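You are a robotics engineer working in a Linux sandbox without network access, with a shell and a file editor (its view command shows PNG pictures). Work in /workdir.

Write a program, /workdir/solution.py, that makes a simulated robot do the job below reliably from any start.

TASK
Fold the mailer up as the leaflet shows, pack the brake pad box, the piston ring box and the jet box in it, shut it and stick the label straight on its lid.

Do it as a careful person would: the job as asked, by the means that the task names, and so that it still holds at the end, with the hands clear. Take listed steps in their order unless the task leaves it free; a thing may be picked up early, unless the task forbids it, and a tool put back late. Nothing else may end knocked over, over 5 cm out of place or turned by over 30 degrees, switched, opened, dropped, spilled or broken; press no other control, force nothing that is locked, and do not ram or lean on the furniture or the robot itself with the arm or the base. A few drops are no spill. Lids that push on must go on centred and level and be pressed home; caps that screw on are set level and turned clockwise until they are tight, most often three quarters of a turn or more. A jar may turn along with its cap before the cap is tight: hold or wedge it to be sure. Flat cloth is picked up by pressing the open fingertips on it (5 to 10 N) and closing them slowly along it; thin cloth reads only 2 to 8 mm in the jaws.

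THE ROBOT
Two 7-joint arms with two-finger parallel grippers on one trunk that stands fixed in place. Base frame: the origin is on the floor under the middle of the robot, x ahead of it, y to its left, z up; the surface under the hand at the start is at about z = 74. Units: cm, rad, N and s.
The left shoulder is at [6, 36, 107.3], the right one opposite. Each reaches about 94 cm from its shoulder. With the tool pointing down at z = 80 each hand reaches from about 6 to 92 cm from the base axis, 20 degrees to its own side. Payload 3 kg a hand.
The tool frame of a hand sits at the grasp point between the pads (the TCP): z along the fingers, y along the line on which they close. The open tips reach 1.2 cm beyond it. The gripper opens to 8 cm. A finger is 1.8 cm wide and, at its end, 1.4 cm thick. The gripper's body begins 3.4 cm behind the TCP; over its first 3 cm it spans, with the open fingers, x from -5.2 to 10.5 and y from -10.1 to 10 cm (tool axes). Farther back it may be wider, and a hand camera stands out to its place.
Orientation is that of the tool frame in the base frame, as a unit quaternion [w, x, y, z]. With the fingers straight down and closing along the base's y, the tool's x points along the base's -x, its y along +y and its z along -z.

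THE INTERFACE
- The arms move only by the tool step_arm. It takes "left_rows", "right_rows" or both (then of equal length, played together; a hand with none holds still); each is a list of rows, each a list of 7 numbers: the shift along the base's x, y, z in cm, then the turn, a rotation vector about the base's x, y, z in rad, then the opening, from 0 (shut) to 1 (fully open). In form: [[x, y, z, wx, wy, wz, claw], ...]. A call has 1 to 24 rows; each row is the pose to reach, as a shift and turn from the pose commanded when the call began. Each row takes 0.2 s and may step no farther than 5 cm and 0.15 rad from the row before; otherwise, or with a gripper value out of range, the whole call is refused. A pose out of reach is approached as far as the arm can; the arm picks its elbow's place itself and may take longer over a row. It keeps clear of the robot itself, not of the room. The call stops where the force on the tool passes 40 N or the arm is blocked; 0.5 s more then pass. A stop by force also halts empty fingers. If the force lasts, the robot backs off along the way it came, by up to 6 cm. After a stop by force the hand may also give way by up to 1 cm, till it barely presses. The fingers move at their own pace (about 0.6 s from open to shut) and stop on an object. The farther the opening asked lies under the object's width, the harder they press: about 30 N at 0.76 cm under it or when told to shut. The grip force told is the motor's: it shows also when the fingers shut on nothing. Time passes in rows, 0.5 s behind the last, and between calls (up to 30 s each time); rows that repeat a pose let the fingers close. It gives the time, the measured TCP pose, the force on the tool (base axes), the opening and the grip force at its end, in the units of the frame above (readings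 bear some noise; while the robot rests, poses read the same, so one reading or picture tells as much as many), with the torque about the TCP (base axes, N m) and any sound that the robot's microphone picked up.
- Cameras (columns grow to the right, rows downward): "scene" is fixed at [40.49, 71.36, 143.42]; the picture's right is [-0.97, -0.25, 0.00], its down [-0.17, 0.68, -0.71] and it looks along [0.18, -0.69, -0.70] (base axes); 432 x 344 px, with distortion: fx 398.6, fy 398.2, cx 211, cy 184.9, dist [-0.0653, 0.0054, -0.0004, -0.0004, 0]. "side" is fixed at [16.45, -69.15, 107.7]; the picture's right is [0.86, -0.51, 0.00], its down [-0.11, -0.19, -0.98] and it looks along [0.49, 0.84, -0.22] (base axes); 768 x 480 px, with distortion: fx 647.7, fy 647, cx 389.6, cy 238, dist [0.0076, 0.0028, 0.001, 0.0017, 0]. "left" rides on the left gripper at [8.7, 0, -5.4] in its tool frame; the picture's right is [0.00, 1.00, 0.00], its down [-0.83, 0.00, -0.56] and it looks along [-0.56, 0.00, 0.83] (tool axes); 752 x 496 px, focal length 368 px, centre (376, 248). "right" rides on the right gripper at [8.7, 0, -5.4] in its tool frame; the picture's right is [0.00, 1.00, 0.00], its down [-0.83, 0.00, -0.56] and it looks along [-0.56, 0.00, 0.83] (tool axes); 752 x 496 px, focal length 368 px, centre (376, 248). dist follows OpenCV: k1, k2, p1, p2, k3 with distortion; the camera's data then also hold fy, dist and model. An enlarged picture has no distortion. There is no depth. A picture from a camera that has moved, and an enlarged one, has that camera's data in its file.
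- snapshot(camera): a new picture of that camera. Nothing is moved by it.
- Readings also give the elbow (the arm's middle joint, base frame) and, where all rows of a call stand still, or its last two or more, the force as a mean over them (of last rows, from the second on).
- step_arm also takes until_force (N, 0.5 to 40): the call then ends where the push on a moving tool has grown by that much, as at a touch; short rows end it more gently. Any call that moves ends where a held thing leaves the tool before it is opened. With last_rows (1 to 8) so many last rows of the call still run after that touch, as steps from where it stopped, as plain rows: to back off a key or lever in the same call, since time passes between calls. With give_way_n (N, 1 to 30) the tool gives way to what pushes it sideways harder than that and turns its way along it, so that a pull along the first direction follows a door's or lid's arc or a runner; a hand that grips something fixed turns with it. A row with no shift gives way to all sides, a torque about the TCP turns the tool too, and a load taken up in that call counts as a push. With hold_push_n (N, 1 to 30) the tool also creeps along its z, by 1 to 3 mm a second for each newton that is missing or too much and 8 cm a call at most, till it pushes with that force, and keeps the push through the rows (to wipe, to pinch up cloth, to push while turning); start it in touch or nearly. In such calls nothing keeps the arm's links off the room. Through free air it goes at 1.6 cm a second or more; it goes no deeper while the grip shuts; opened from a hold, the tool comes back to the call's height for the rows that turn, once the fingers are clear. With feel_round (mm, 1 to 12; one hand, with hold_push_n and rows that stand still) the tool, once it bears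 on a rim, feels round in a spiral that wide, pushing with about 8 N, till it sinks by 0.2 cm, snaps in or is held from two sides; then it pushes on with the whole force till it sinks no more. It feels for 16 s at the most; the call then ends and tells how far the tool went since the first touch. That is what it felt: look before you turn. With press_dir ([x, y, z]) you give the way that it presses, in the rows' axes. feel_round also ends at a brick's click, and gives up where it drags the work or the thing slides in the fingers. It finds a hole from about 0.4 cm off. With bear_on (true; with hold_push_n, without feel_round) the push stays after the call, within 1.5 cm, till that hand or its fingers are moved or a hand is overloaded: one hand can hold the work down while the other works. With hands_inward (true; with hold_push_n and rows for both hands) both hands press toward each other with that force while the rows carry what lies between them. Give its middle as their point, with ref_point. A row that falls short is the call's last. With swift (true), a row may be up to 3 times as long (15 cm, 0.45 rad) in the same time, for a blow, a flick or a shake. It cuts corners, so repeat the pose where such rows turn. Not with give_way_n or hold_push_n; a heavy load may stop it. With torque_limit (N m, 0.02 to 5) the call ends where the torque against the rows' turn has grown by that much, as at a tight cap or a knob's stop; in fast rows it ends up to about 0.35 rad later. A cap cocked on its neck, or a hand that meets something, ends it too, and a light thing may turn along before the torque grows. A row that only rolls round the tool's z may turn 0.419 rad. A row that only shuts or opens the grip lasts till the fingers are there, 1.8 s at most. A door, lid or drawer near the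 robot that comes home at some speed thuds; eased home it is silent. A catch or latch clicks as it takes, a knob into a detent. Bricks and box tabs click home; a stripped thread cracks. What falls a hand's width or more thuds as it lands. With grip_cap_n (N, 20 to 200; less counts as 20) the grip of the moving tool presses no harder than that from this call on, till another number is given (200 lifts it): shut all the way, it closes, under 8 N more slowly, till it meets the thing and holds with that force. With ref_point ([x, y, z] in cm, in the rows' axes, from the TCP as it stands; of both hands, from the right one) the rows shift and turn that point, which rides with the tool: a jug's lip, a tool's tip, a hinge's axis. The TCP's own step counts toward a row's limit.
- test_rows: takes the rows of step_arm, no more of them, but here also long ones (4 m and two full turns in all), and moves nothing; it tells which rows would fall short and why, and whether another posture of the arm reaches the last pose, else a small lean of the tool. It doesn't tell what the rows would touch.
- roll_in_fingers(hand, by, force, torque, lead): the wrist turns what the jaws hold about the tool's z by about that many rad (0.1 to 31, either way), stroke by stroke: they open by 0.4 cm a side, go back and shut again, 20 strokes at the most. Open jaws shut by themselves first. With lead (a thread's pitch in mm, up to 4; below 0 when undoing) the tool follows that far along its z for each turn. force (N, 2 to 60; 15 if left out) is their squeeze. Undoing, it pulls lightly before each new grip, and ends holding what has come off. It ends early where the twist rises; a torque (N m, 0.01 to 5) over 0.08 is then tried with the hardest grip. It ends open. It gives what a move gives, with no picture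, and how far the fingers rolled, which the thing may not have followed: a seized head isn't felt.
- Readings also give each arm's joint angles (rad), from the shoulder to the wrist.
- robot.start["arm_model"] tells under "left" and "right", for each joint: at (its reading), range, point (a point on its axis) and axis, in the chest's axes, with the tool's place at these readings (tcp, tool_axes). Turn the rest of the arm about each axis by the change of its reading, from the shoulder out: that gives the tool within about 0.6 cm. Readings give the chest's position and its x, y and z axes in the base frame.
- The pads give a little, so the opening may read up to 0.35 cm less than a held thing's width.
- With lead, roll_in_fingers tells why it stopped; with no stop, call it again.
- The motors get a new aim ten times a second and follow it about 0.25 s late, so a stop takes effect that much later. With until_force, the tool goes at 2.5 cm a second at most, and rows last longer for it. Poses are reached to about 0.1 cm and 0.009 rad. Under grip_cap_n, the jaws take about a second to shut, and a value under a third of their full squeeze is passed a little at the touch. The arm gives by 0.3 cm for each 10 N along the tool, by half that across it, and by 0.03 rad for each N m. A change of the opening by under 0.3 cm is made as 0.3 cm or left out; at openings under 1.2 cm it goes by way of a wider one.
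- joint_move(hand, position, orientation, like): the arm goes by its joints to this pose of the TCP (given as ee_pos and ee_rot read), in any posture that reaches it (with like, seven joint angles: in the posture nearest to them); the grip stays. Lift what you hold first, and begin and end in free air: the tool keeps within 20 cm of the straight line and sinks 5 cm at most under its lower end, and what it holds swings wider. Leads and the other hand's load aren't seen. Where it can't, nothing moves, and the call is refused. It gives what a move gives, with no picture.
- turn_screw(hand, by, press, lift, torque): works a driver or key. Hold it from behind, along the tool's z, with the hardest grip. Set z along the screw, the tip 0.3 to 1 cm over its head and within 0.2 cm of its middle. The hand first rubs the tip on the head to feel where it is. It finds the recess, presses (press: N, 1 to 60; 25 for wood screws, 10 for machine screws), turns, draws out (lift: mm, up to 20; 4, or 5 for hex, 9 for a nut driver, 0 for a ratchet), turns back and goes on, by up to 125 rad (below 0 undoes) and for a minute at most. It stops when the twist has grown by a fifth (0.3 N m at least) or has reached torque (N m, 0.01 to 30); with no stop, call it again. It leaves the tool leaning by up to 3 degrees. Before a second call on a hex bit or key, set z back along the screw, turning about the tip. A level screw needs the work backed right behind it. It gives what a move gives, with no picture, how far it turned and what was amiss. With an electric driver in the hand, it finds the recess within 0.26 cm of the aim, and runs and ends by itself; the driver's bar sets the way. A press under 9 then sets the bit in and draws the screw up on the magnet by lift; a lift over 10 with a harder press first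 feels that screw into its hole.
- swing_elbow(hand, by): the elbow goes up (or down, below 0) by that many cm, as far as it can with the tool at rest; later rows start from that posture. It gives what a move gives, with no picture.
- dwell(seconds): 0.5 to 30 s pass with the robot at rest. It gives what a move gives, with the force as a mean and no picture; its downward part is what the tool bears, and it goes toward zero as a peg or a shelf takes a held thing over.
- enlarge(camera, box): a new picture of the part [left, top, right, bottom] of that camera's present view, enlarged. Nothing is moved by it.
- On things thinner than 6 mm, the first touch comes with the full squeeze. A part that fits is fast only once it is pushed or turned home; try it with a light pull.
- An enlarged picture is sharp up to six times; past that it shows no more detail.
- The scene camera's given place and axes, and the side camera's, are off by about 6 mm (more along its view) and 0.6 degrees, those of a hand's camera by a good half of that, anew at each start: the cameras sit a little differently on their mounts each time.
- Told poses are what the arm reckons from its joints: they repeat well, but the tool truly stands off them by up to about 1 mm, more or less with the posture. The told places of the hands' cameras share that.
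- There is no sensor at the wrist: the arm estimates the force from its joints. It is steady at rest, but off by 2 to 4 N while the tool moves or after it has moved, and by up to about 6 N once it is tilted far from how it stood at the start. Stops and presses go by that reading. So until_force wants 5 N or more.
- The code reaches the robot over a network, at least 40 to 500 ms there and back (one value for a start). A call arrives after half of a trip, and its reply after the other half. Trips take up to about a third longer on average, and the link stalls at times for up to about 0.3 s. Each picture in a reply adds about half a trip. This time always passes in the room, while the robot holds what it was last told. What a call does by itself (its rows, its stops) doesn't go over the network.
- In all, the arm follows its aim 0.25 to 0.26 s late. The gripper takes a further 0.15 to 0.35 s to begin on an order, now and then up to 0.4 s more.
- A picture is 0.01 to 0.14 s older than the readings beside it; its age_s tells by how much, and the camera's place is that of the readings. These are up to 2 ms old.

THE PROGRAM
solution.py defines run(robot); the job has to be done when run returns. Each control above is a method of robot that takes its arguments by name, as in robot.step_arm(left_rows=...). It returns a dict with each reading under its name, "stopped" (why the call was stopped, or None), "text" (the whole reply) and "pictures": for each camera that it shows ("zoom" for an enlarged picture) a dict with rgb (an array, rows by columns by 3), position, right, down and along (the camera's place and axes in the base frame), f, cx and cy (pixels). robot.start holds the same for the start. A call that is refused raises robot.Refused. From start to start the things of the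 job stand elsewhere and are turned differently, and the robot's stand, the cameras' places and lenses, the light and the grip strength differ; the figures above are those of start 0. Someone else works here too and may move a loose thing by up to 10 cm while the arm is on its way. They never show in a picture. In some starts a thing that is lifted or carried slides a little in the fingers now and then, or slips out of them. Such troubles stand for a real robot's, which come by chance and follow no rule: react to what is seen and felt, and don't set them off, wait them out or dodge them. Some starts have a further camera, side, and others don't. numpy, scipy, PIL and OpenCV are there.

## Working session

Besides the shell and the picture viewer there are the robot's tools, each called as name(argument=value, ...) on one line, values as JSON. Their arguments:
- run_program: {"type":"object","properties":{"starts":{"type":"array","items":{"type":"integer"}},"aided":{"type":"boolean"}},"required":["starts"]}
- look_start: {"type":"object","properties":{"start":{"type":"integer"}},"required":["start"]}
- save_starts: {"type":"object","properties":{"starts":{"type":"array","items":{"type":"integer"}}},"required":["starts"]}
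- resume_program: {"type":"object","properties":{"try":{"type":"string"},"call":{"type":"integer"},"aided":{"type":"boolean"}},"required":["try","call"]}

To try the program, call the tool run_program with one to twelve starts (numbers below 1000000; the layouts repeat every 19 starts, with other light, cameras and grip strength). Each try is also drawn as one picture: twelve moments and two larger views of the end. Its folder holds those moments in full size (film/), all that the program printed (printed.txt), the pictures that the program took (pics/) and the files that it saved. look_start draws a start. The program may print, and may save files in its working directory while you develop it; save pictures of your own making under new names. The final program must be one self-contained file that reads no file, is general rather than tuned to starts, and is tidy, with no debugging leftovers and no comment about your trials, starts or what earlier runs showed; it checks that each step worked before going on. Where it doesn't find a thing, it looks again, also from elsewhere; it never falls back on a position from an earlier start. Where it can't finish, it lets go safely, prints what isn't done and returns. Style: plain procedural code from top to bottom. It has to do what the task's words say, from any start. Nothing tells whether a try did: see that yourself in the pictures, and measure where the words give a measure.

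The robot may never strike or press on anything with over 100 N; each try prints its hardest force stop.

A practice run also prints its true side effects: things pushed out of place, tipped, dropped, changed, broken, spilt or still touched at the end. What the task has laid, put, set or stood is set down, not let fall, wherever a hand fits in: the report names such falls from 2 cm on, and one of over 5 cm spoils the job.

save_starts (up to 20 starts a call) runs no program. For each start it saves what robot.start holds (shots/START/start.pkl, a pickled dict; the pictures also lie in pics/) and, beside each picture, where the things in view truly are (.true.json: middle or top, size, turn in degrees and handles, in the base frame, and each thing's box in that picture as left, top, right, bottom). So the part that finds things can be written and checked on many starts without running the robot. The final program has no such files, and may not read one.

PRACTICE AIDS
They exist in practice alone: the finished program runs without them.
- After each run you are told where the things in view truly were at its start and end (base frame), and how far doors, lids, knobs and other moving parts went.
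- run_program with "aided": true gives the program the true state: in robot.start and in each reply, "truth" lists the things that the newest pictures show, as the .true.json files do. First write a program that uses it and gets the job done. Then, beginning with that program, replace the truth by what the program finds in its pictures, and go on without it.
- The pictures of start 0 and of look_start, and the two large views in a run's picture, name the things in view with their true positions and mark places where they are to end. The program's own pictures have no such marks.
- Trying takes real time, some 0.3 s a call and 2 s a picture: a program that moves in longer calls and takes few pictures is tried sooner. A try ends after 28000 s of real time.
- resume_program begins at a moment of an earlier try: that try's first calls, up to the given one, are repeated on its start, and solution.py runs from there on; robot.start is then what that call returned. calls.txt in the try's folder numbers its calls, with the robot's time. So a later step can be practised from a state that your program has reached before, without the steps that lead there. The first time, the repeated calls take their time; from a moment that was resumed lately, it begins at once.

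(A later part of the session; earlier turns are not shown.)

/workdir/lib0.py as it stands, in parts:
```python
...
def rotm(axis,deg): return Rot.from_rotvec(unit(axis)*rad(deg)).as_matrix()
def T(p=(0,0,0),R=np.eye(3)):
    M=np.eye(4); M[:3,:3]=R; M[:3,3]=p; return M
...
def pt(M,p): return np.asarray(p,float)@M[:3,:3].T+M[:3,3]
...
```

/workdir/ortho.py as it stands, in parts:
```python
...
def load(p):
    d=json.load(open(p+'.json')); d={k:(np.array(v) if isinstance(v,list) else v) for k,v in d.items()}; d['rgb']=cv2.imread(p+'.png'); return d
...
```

```bash
cd /workdir; ls; cat lib0.py; cat e1.py; ls runs | tail -30
```

```text
e1.py
geo.py
lib0.py
mont.py
ortho.py
pics
runs
shots
solution.py
start0
summ.py
v
import numpy as np, json, cv2
from scipy.spatial.transform import Rotation as Rot
np.set_printoptions(precision=1,suppress=True,linewidth=170)
A=lambda *a: np.array(a,float)
rad=np.radians
def unit(v): v=np.array(v,float); return v/np.linalg.norm(v)
def rotm(axis,deg): return Rot.from_rotvec(unit(axis)*rad(deg)).as_matrix()
def T(p=(0,0,0),R=np.eye(3)):
    M=np.eye(4); M[:3,:3]=R; M[:3,3]=p; return M
def tool(p,z,x):
    z=unit(z); x=np.array(x,float); x=unit(x-z*(x@z)); return T(p,np.stack([x,np.cross(z,x),z],1))
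def about(p,axis,deg):
    R=rotm(axis,deg); p=np.array(p,float); return T(p-R@p,R)
def inv(M): return T(-M[:3,:3].T@M[:3,3],M[:3,:3].T)
def pt(M,p): return np.asarray(p,float)@M[:3,:3].T+M[:3,3]
S={}
def meas(h):
    q=S['st'][h+'_ee_rot']; return T(S['st'][h+'_ee_pos'],Rot.from_quat([q[1],q[2],q[3],q[0]]).as_matrix())
def init(robot):
    S['r']=robot; st=robot.start
    if 'left_ee_pos' not in st: st=robot.dwell(seconds=0.5)
    S['st']=st; S['n']=0
    for h in ('left','right'):
        S[h]=meas(h); S[h+'c']=min(1,st[h+'_opening']/8)
def force(h): return np.array(S['st'][h+'_contact_force'])
def between(a,b,t):
    w=Rot.from_matrix(b[:3,:3]@a[:3,:3].T).as_rotvec()
    return T(a[:3,3]+(b[:3,3]-a[:3,3])*t,Rot.from_rotvec(w*t).as_matrix()@a[:3,:3])
def gap(a,b): return np.linalg.norm(a[:3,3]-b[:3,3]),Rot.from_matrix(b[:3,:3]@a[:3,:3].T).magnitude()
def move(left=None,right=None,step=4.0,turn=0.13,quiet=False,**kw):
    """left/right: pose, or list of poses or (pose, claw)."""
    way={}
    for h,w in (('left',left),('right',right)):
        if w is None: continue
        if not isinstance(w,list): w=[w]
        c=S[h+'c']; L=[(S[h],c)]
        for x in w:
            if isinstance(x,tuple): c=x[1]; x=x[0]
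            L.append((L[-1][0] if x is None else x,c))
        way[h]=L
    n=max(len(L) for L in way.values())
    for L in way.values(): L+= [L[-1]]*(n-len(L))
    rows={h:[] for h in way}
    for i in range(1,n):
        k=max(1,*[int(np.ceil(max(g[0]/step,g[1]/turn)-1e-6)) for g in (gap(L[i-1][0],L[i][0]) for L in way.values())])
        for h,L in way.items():
            rows[h]+=[(between(L[i-1][0],L[i][0],(j+1)/k),L[i][1]) for j in range(k)]
    N=len(next(iter(rows.values()))); i=0
    while i<N:
        j=min(N,i+24)
        for h in rows:
            for q in range(i,j):
                if gap(S[h],rows[h][q][0])[1]>2.0: j=q; break
        args={h+'_rows':[[*map(float,M[:3,3]-S[h][:3,3]),*map(float,Rot.from_matrix(M[:3,:3]@S[h][:3,:3].T).as_rotvec()),float(c)] for M,c in rows[h][i:j]] for h in rows}
        st=S['st']=S['r'].step_arm(**args,**kw); S['n']+=1
        for h in rows:
            S[h],S[h+'c']=rows[h][j-1]
            g=gap(S[h],meas(h))
            if st['stopped'] or 'hold_push_n' in kw or g[0]>1.0 or g[1]>0.1:
                if not st['stopped'] and 'hold_push_n' not in kw: print('  !! off',h,np.array(g), extra(st))
                S[h]=meas(h); i=N+1
        if i>N and not st['stopped'] and 'hold_push_n' not in kw: return False
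        if st['stopped']:
            if not quiet: print('  stopped:',st['stopped'][:90])
            return False
        i=j
    return True
def extra(st): return [l for l in st['text'].split('\n') if not l.startswith(('clock','left_','right_','chest','left joints','right joints'))]
def grip(h,c,n=3,**kw): return move(**{h:[(None,c)]*n},**kw)
def truth():
    return {t['name']:t for t in S['truth']}
def angles(tr):
    out={}
    for t in tr:
        if 'now' in t: out[''.join(w[0] for w in t['name'].split()[1:]) if t['name']!='mailer lid' else 'lid']=t['now']
        if t['name']=='mailer': out['M']=t['centre']+[t['yaw'],t['tilt']]
    return out
def project(c,P):
    d=np.asarray(P)-c['position']; z=d@c['along']
    return np.stack([c['cx']+c['f']*(d@c['right'])/z,c['cy']+c['f']*(d@c['down'])/z],-1)
def show(tag,cam='side',at=None,r=22):
    c=S['cams'][cam] if cam in S['cams'] else None
    if c is None: o=S['r'].snapshot(camera=cam); im=o['pictures'][cam]['rgb']
    else:
        at=pt(S['M'],(0,0,7) if at is None else at); u=project(c,at); s=r*c['f']/((at-c['position'])@c['along'])
        H,W=c['size']; b=[max(0,u[0]-s),max(0,u[1]-s*.64),min(W,u[0]+s),min(H,u[1]+s*.64)]
        o=S['r'].enlarge(camera=cam,box=[int(x) for x in b]); im=o['pictures']['zoom']['rgb']
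    S['n']+=1; S['truth']=o.get('truth',[])
    Mi=inv(S['M'])
    print(f"[{S['n']}] {tag}:",' '.join(f'{k}={v}' for k,v in sorted(angles(S['truth']).items()) if k=='M' or abs(v)>0.25),end=' |')
    print(' L',(Mi@meas('left'))[:3,3],force('left'),S['st']['left_opening'],' R',(Mi@meas('right'))[:3,3],force('right'),S['st']['right_opening'])
    im=np.ascontiguousarray(im[:,:,::-1]); im=cv2.resize(im,(512,320),interpolation=cv2.INTER_AREA)
    cv2.putText(im,f"{S['n']} {tag}",(4,16),0,0.55,(0,255,255),1,cv2.LINE_AA)
    S.setdefault('ims',[]).append(im)
    I=S['ims'][(len(S['ims'])-1)//9*9:]; I=I+[I[0]*0]*(-len(I)%3)
    cv2.imwrite(f"m{(len(S['ims'])-1)//9}.jpg",np.vstack([np.hstack(I[i:i+3]) for i in range(0,len(I),3)]))
    return o
def setup0(robot):
    init(robot)
    S['M']=T((49.4,1.0,74),rotm((0,0,1),3.3))
    S['cams']={'side':dict(position=A(16.45,-69.15,107.7),right=A(0.8628,-0.5056,0),down=A(-0.1113,-0.1899,-0.9755),along=A(0.4932,0.8416,-0.2202),f=647.7,cx=389.6,cy=238,size=(480,768)),
     'scene':dict(position=A(40.49,71.36,143.42),right=A(-0.9692,-0.2462,0),down=A(-0.1729,0.6808,-0.7118),along=A(0.1752,-0.6899,-0.7024),f=398.6,cx=211,cy=184.9,size=(344,432))}

def trueM():
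    m=truth()['mailer']; S['M']=T((*m['centre'][:2],74),rotm((0,0,1),m['yaw']+90)); return S['M']

def lift(h,d=1.5):
    move(**{h:T((0,0,d))@S[h]}); S[h]=meas(h)
def run(robot):
    init(robot); D=(0,0,-1)
    z=(np.sin(rad(20)),0,-np.cos(rad(20)))
    views=[(tool((50,22,118),z,(-1,0,0)),tool((50,-20,118),z,(-1,0,0))),
           (tool((44,16,106),D,(0,1,0)),tool((44,-18,106),D,(0,-1,0))),
           (tool((55,18,108),D,(1,0.4,0)),tool((55,-20,108),D,(1,-0.4,0)))]
    import pickle; out=[]
    for l,r in views:
        move(left=(l,1),right=(r,1))
        for h in ('left','right'):
            o=robot.snapshot(camera=h); out.append((h,meas(h),o['pictures'][h]))
    pickle.dump(out,open('views.pkl','wb'))
002_start0
003_start0
004_start0
005_start0
006_start0
007_start0
008_start0
009_start0
010_start0
011_start0
012_start0
013_start0
013_start1
013_start18
013_start3
013_start9
```

View /workdir/start0/pics/000_side.png

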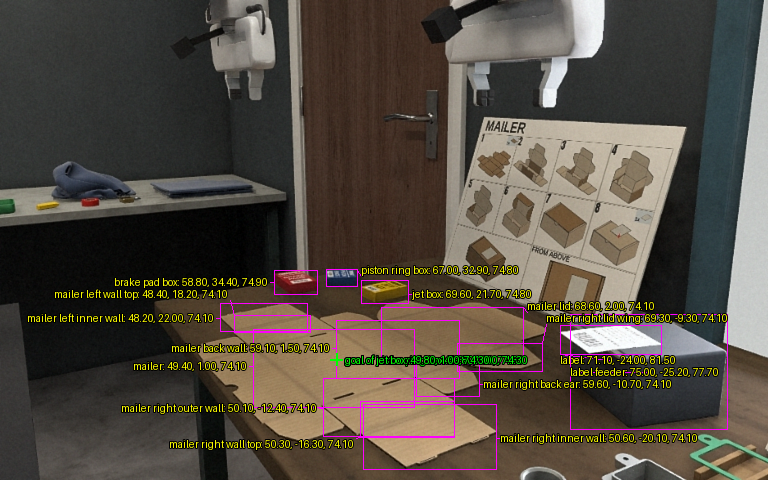

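```bash
cd /workdir; ls v; cat runs/013_start0/printed.txt; cat runs/013_start9/printed.txt; cat ortho.py; python3 - <<'E'
import json
d=json.load(open('shots/0/pics/'+sorted(__import__('os').listdir('shots/0/pics'))[0]))if 0 else None
import os
print(os.listdir('shots/0'),os.listdir('shots/0/pics') if os.path.exists('shots/0/pics') else '')
E
nproc; free -g
```

```text
all_left.png
all_right.png
all_scene.png
all_side.png
h.png
o.png
import json,numpy as np,cv2,sys
def load(p):
    d=json.load(open(p+'.json')); d={k:(np.array(v) if isinstance(v,list) else v) for k,v in d.items()}; d['rgb']=cv2.imread(p+'.png'); return d
def proj(c,P):
    d=P-c['position']; z=d@c['along']
    return np.stack([c['cx']+c['f']*(d@c['right'])/z,c['cy']+c['f']*(d@c['down'])/z],-1)
def ortho(c,ctr,yaw,xr,yr,z,s):
    X,Y=np.meshgrid(np.arange(xr[0],xr[1],1/s),np.arange(yr[0],yr[1],1/s),indexing='ij')
    P=np.stack([ctr[0]+X*np.cos(yaw)-Y*np.sin(yaw),ctr[1]+X*np.sin(yaw)+Y*np.cos(yaw),X*0+z],-1)
    u=proj(c,P).astype(np.float32)-0.5
    return cv2.remap(c['rgb'],u[...,0],u[...,1],cv2.INTER_LINEAR)
['start.pkl', 'pics'] ['000_scene.png', '000_left.json', '000_left.png', '000_side.true.json', '000_scene.json', '000_scene.true.json', '000_right.true.json', '000_right.png', '000_left.true.json', '000_side.json', '000_right.json', '000_side.png']
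2
               total        used        free      shared  buff/cache   available
Mem:               3           0           3           0           0           3
Swap:              0           0           0
```

```bash
cd /workdir; python3 - <<'E'
import pickle,numpy as np,cv2
for s in (0,9):
    V=pickle.load(open(f'runs/013_start{s}/views.pkl','rb'))
    I=[cv2.resize(v[2]['rgb'][:,:,::-1],(564,372),interpolation=cv2.INTER_AREA) for v in V]
    cv2.imwrite(f'v/views{s}.jpg',np.vstack([np.hstack(I[0::2]),np.hstack(I[1::2])]))
    for v in V: print(v[0],v[1][:3,3].round(1),v[1][:3,0].round(2),v[1][:3,2].round(2), [k for k in v[2]] if v is V[0] else '')
E
```

```text
left [ 50.   21.9 118.1] [-0.94 -0.   -0.34] [ 0.34  0.   -0.94] ['position', 'right', 'down', 'along', 'f', 'cx', 'cy', 'age_s', 'rgb']
right [ 50. -20. 118.] [-0.94  0.   -0.34] [ 0.34 -0.   -0.94] 
left [ 44.  16. 106.] [ 0.  1. -0.] [-0. -0. -1.] 
right [ 44. -18. 106.] [ 0.01 -1.    0.  ] [ 0.  0. -1.] 
left [ 55.  18. 108.] [ 0.93  0.37 -0.  ] [-0.  0. -1.] 
right [ 55.  -20.1 108. ] [ 0.93 -0.37 -0.  ] [-0.  0. -1.] 
left [ 50.1  22.1 118. ] [-0.94 -0.   -0.34] [ 0.34  0.   -0.94] ['position', 'right', 'down', 'along', 'f', 'cx', 'cy', 'age_s', 'rgb']
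right [ 50.1 -19.9 118. ] [-0.94  0.   -0.34] [ 0.34 -0.   -0.94] 
left [ 44.  16. 106.] [ 0.  1. -0.] [-0.  0. -1.] 
right [ 44. -18. 106.] [ 0. -1.  0.] [ 0.  0. -1.] 
left [ 55.   17.9 108.1] [ 0.93  0.37 -0.  ] [-0.  0. -1.] 
right [ 54.9 -20.  108.1] [ 0.93 -0.37 -0.01] [-0.01 -0.   -1.  ] 
```

View /workdir/v/views0.jpg

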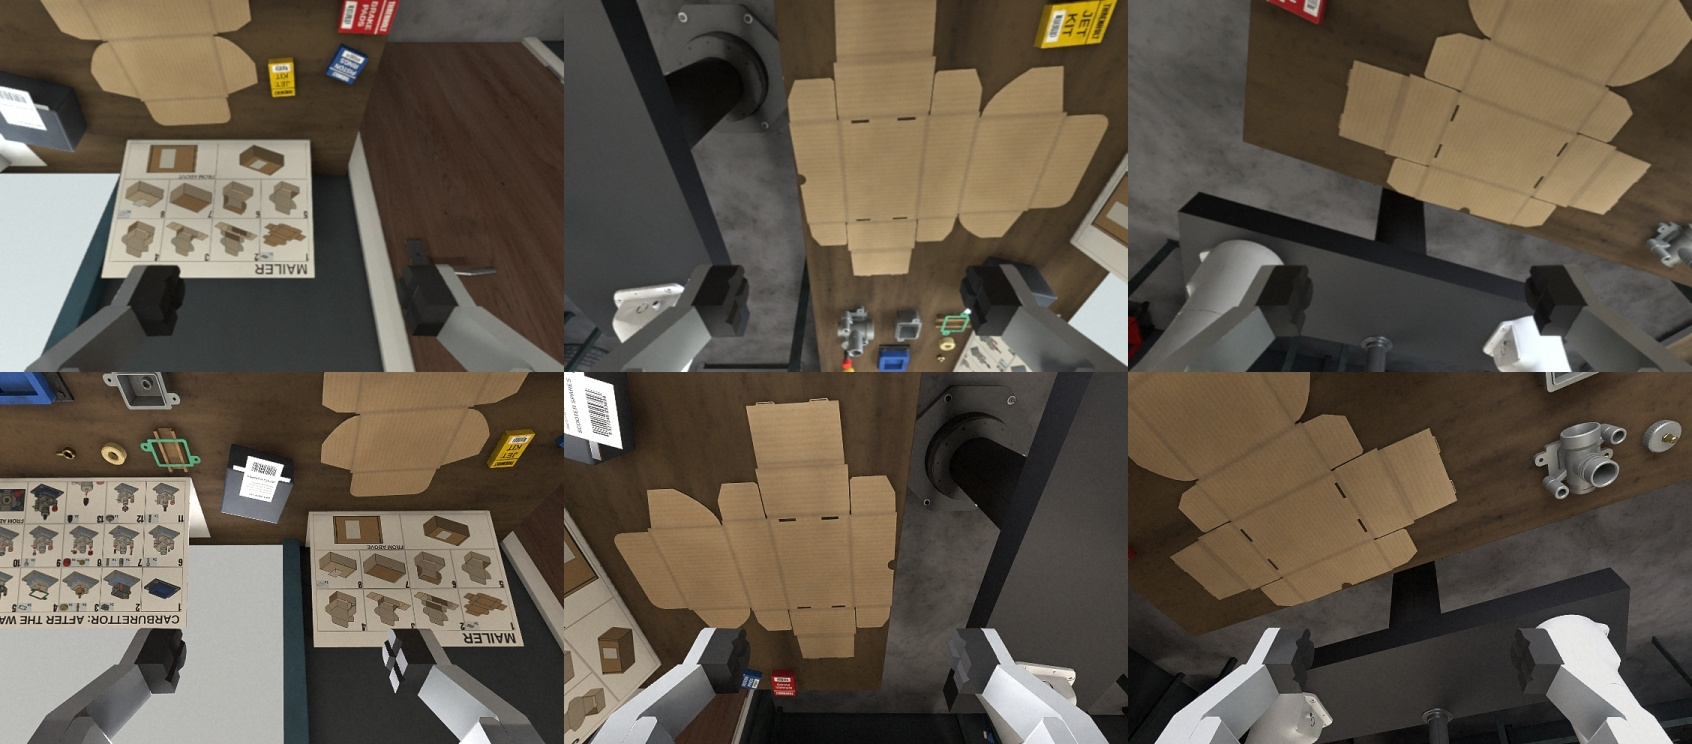

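```bash
cd /workdir; python3 - <<'E'
import pickle,numpy as np,cv2,json
I=[]
for s in range(19):
    im=cv2.imread(f'shots/{s}/pics/000_scene.png'); im=cv2.resize(im,(300,220),interpolation=cv2.INTER_AREA); cv2.putText(im,str(s),(4,16),0,0.6,(0,255,255),2); I.append(im)
I.append(I[0]*0)
cv2.imwrite('v/sc.jpg',np.vstack([np.hstack(I[i:i+5]) for i in range(0,20,5)]))
import glob
for s in range(19):
    d={}
    for f in glob.glob(f'shots/{s}/pics/*.true.json'):
        j=json.load(open(f)); j=j if isinstance(j,list) else j.get('things',j)
        for t in j: d[t['name']]=t
    f=lambda n:(' %s(%s y%d)'%(n[:5],','.join('%.0f'%x for x in d[n]['centre'][:2]),d[n]['yaw'])) if n in d else ' -'
    print(s,d['mailer']['centre'],round(d['mailer']['yaw']+90),*[f(n) for n in ('brake pad box','piston ring box','jet box','label feeder','leaflet')],sep='')
print(d.keys())
E
```

```text
0[49.4, 1.0, 74.1]3 brake(59,34 y-2) pisto(67,33 y-112) jet b(70,22 y-85) label(75,-25 y-107) -
1[47.1, -10.3, 74.1]-19 brake(66,18 y38) pisto(81,20 y-135) jet b(66,6 y-105) label(68,-39 y-89) -
2[42.6, 0.1, 74.1]-9 brake(62,26 y-91) pisto(72,25 y-158) jet b(70,16 y-112) label(68,-29 y-84) -
3[48.6, -11.9, 74.1]18 brake(55,19 y-107) pisto(74,15 y80) jet b(64,17 y9) label(64,-39 y-61) -
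4[45.8, 4.1, 74.1]-2 brake(60,34 y-105) pisto(72,24 y62) jet b(59,24 y-101) label(68,-22 y-92) -
5[46.9, -9.7, 74.1]-17 brake(68,14 y109) pisto(78,12 y150) jet b(52,19 y-130) label(77,-38 y-90) -
6[48.4, 0.9, 74.1]-12 brake(62,23 y179) pisto(72,20 y33) jet b(76,30 y-9) label(63,-25 y-120) -
7[51.0, 3.2, 74.1]-10 brake(71,26 y83) pisto(84,28 y-4) jet b(72,19 y-95) label(77,-25 y-99) -
8[45.6, -2.4, 74.1]-10 brake(71,18 y-85) pisto(79,5 y106) jet b(85,19 y-116) - -
9[36.4, 14.7, 74.1]-10 brake(55,31 y-80) pisto(70,35 y149) jet b(70,25 y162) label(57,-20 y-111) -
10[43.2, -5.6, 74.1]8 brake(59,22 y0) pisto(76,19 y-114) jet b(67,15 y-96) label(62,-31 y-100) -
11[41.0, 7.0, 74.1]-9 brake(53,37 y31) pisto(64,40 y86) jet b(67,30 y60) label(58,-20 y-75) -
12[48.9, -6.3, 74.1]6 brake(52,29 y95) pisto(70,26 y37) jet b(60,17 y-85) label(64,-28 y-115) -
13[44.4, -2.0, 74.1]-18 brake(62,22 y-104) pisto(74,13 y131) jet b(66,14 y-81) label(63,-30 y-75) -
14[50.0, -6.6, 74.1]7 brake(65,22 y-59) pisto(79,12 y110) jet b(78,24 y-19) label(78,-34 y-108) -
15[43.2, 6.8, 74.1]-19 brake(60,23 y-96) pisto(71,23 y-87) jet b(82,29 y73) label(64,-25 y-76) -
16[40.5, -6.9, 74.1]-9 brake(57,17 y71) pisto(69,14 y147) jet b(60,8 y-85) label(60,-36 y-70) -
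17[41.1, -2.2, 74.1]4 brake(53,29 y-86) pisto(68,19 y-25) jet b(53,22 y-87) label(63,-27 y-108) -
18[36.3, -1.9, 74.1]-10 brake(53,22 y-3) pisto(66,22 y-139) jet b(60,13 y-101) label(56,-30 y-112) -
dict_keys(['mailer', 'brake pad box', 'mailer inside', 'piston ring box', 'jet box', 'label', 'label feeder', 'mailer right lid wing', 'mailer right back ear', 'mailer lid', 'mailer tuck flap', 'mailer right wall top', 'mailer back wall', 'mailer right inner wall', 'mailer right outer wall', 'mailer left inner wall'])
```

View /workdir/v/sc.jpg

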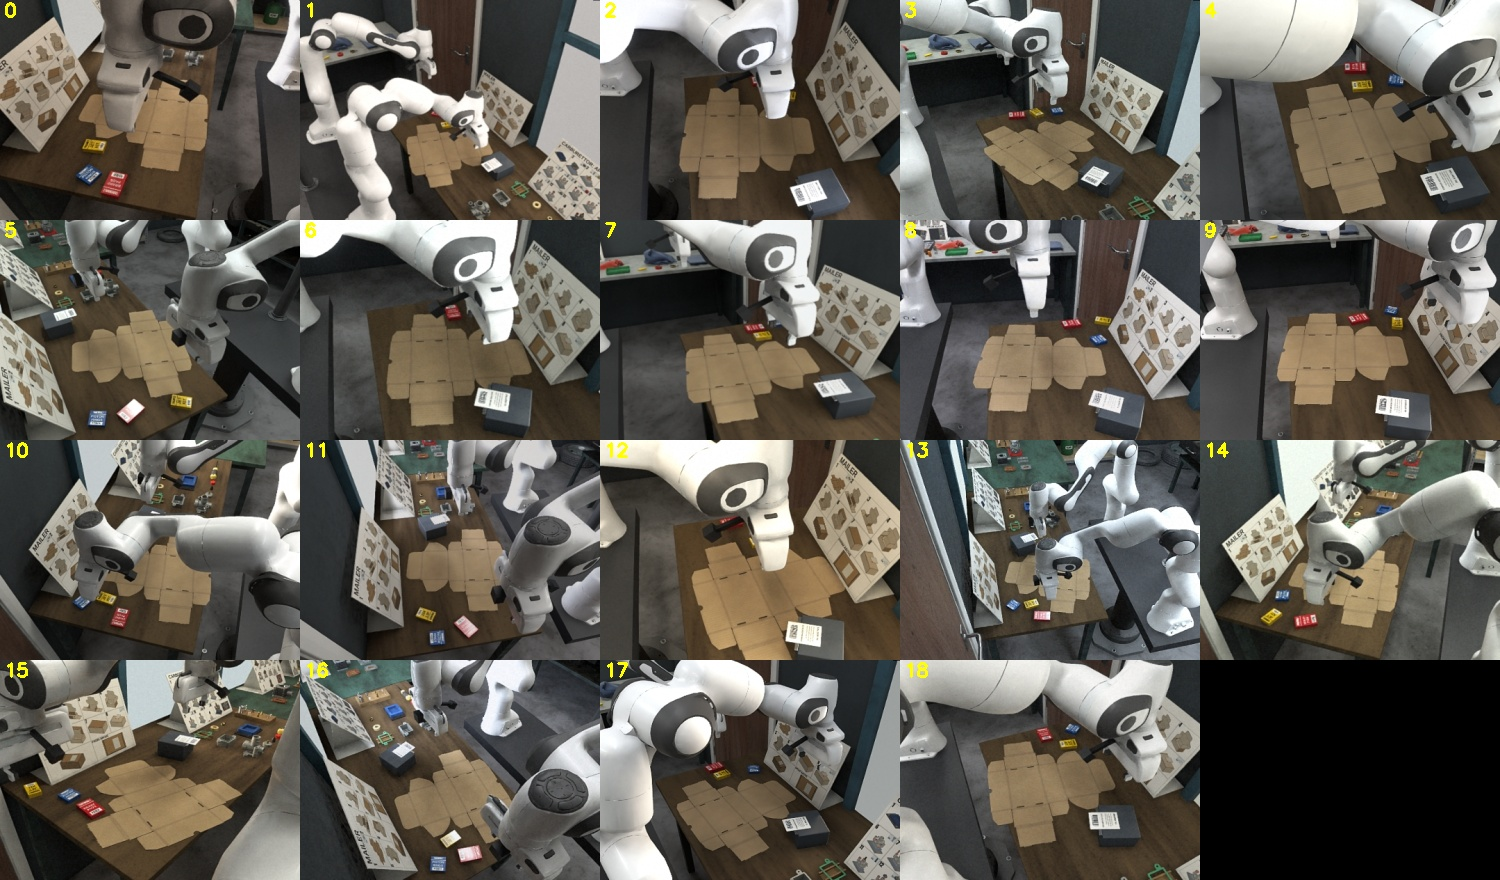

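```bash
cd /workdir; mkdir -p src; cat > vis0.py <<'E'
import pickle,numpy as np,cv2,json,glob
from scipy.spatial.transform import Rotation as Rot
from scipy.optimize import least_squares
from scipy.signal import fftconvolve
exec(open('lib0.py').read().split('S={}')[0])
def project(c,P):
    d=np.asarray(P)-c['position']; z=d@c['along']
    return np.stack([c['cx']+c['f']*(d@c['right'])/z,c['cy']+c['f']*(d@c['down'])/z],-1)
def true(s):
    d={}
    for f in glob.glob(f'shots/{s}/pics/*.true.json'):
        j=json.load(open(f)); j=j if isinstance(j,list) else j.get('things',j)
        for t in j: d[t['name']]=t
    return d
def ortho(c,M,ur,vr,w,s):
    U,V=np.meshgrid(np.arange(ur[1],ur[0],-1/s),np.arange(vr[1],vr[0],-1/s),indexing='ij')
    u=project(c,pt(M,np.stack([U,V,U*0+w],-1))).astype(np.float32)-0.5
    return cv2.remap(c['rgb'],u[...,0],u[...,1],cv2.INTER_CUBIC)
E
python3 - <<'E'
exec(open('/workdir/vis0.py').read())
V=pickle.load(open('runs/013_start0/views.pkl','rb')); m=true(0)['mailer']
M=T((*m['centre'][:2],74),rotm((0,0,1),m['yaw']+90))
c={k:np.array(v) for k,v in V[2][2].items()}
im=ortho(c,M,(-17,34),(-2,27),0.3,22)
cv2.imwrite('v/o.png',np.rot90(im,-1)[:,:,::-1])
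for s in range(19):
    st=pickle.load(open(f'shots/{s}/start.pkl','rb')); print(s,np.round(st['left_ee_pos']),np.round(st['right_ee_pos']),list(st['pictures']),round(st['pictures']['left']['f']),st['pictures']['left']['rgb'].shape[:2],end=' | ')
E
```

```text
0 [ 51.  35. 108.] [ 64. -15. 107.] ['scene', 'right', 'left', 'side'] 368 (496, 752) | 1 [ 60.  21. 108.] [ 56. -32.  98.] ['scene', 'right', 'left', 'side'] 368 (496, 752) | 2 [ 54.  34. 105.] [ 54. -12. 106.] ['scene', 'right', 'left', 'side'] 368 (496, 752) | 3 [ 51.  22. 106.] [ 51. -24. 108.] ['scene', 'right', 'left', 'side'] 368 (496, 752) | 4 [ 57.  40. 100.] [ 60. -19. 103.] ['scene', 'right', 'left', 'side'] 368 (496, 752) | 5 [49. 15. 99.] [ 63. -27.  98.] ['scene', 'right', 'left', 'side'] 368 (496, 752) | 6 [ 50.  35. 100.] [ 56. -16. 105.] ['scene', 'right', 'left', 'side'] 368 (496, 752) | 7 [ 45.  30. 108.] [ 59. -19. 101.] ['scene', 'right', 'left', 'side'] 368 (496, 752) | 8 [ 53.  26. 107.] [ 50. -18. 108.] ['scene', 'right', 'left', 'side'] 368 (496, 752) | 9 [ 47.  50. 104.] [ 63. -11. 108.] ['scene', 'right', 'left', 'side'] 368 (496, 752) | 10 [ 63.  23. 102.] [ 58. -19. 106.] ['scene', 'right', 'left', 'side'] 368 (496, 752) | 11 [ 45.  42. 103.] [ 48.  -5. 101.] ['scene', 'right', 'left', 'side'] 368 (496, 752) | 12 [ 62.  26. 102.] [ 51. -15. 106.] ['scene', 'right', 'left', 'side'] 368 (496, 752) | 13 [60. 22. 98.] [ 56. -19.  98.] ['scene', 'right', 'left', 'side'] 368 (496, 752) | 14 [55. 25. 98.] [ 65. -24. 104.] ['scene', 'right', 'left', 'side'] 368 (496, 752) | 15 [ 55.  40. 101.] [ 52. -16. 101.] ['scene', 'right', 'left', 'side'] 368 (496, 752) | 16 [ 56.  26. 106.] [ 47. -28. 100.] ['scene', 'right', 'left', 'side'] 368 (496, 752) | 17 [51. 23. 99.] [ 64. -23. 106.] ['scene', 'right',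 'left', 'side'] 368 (496, 752) | 18 [ 58.  34. 102.] [ 55. -24. 103.] ['scene', 'right', 'left', 'side'] 368 (496, 752) | 
```

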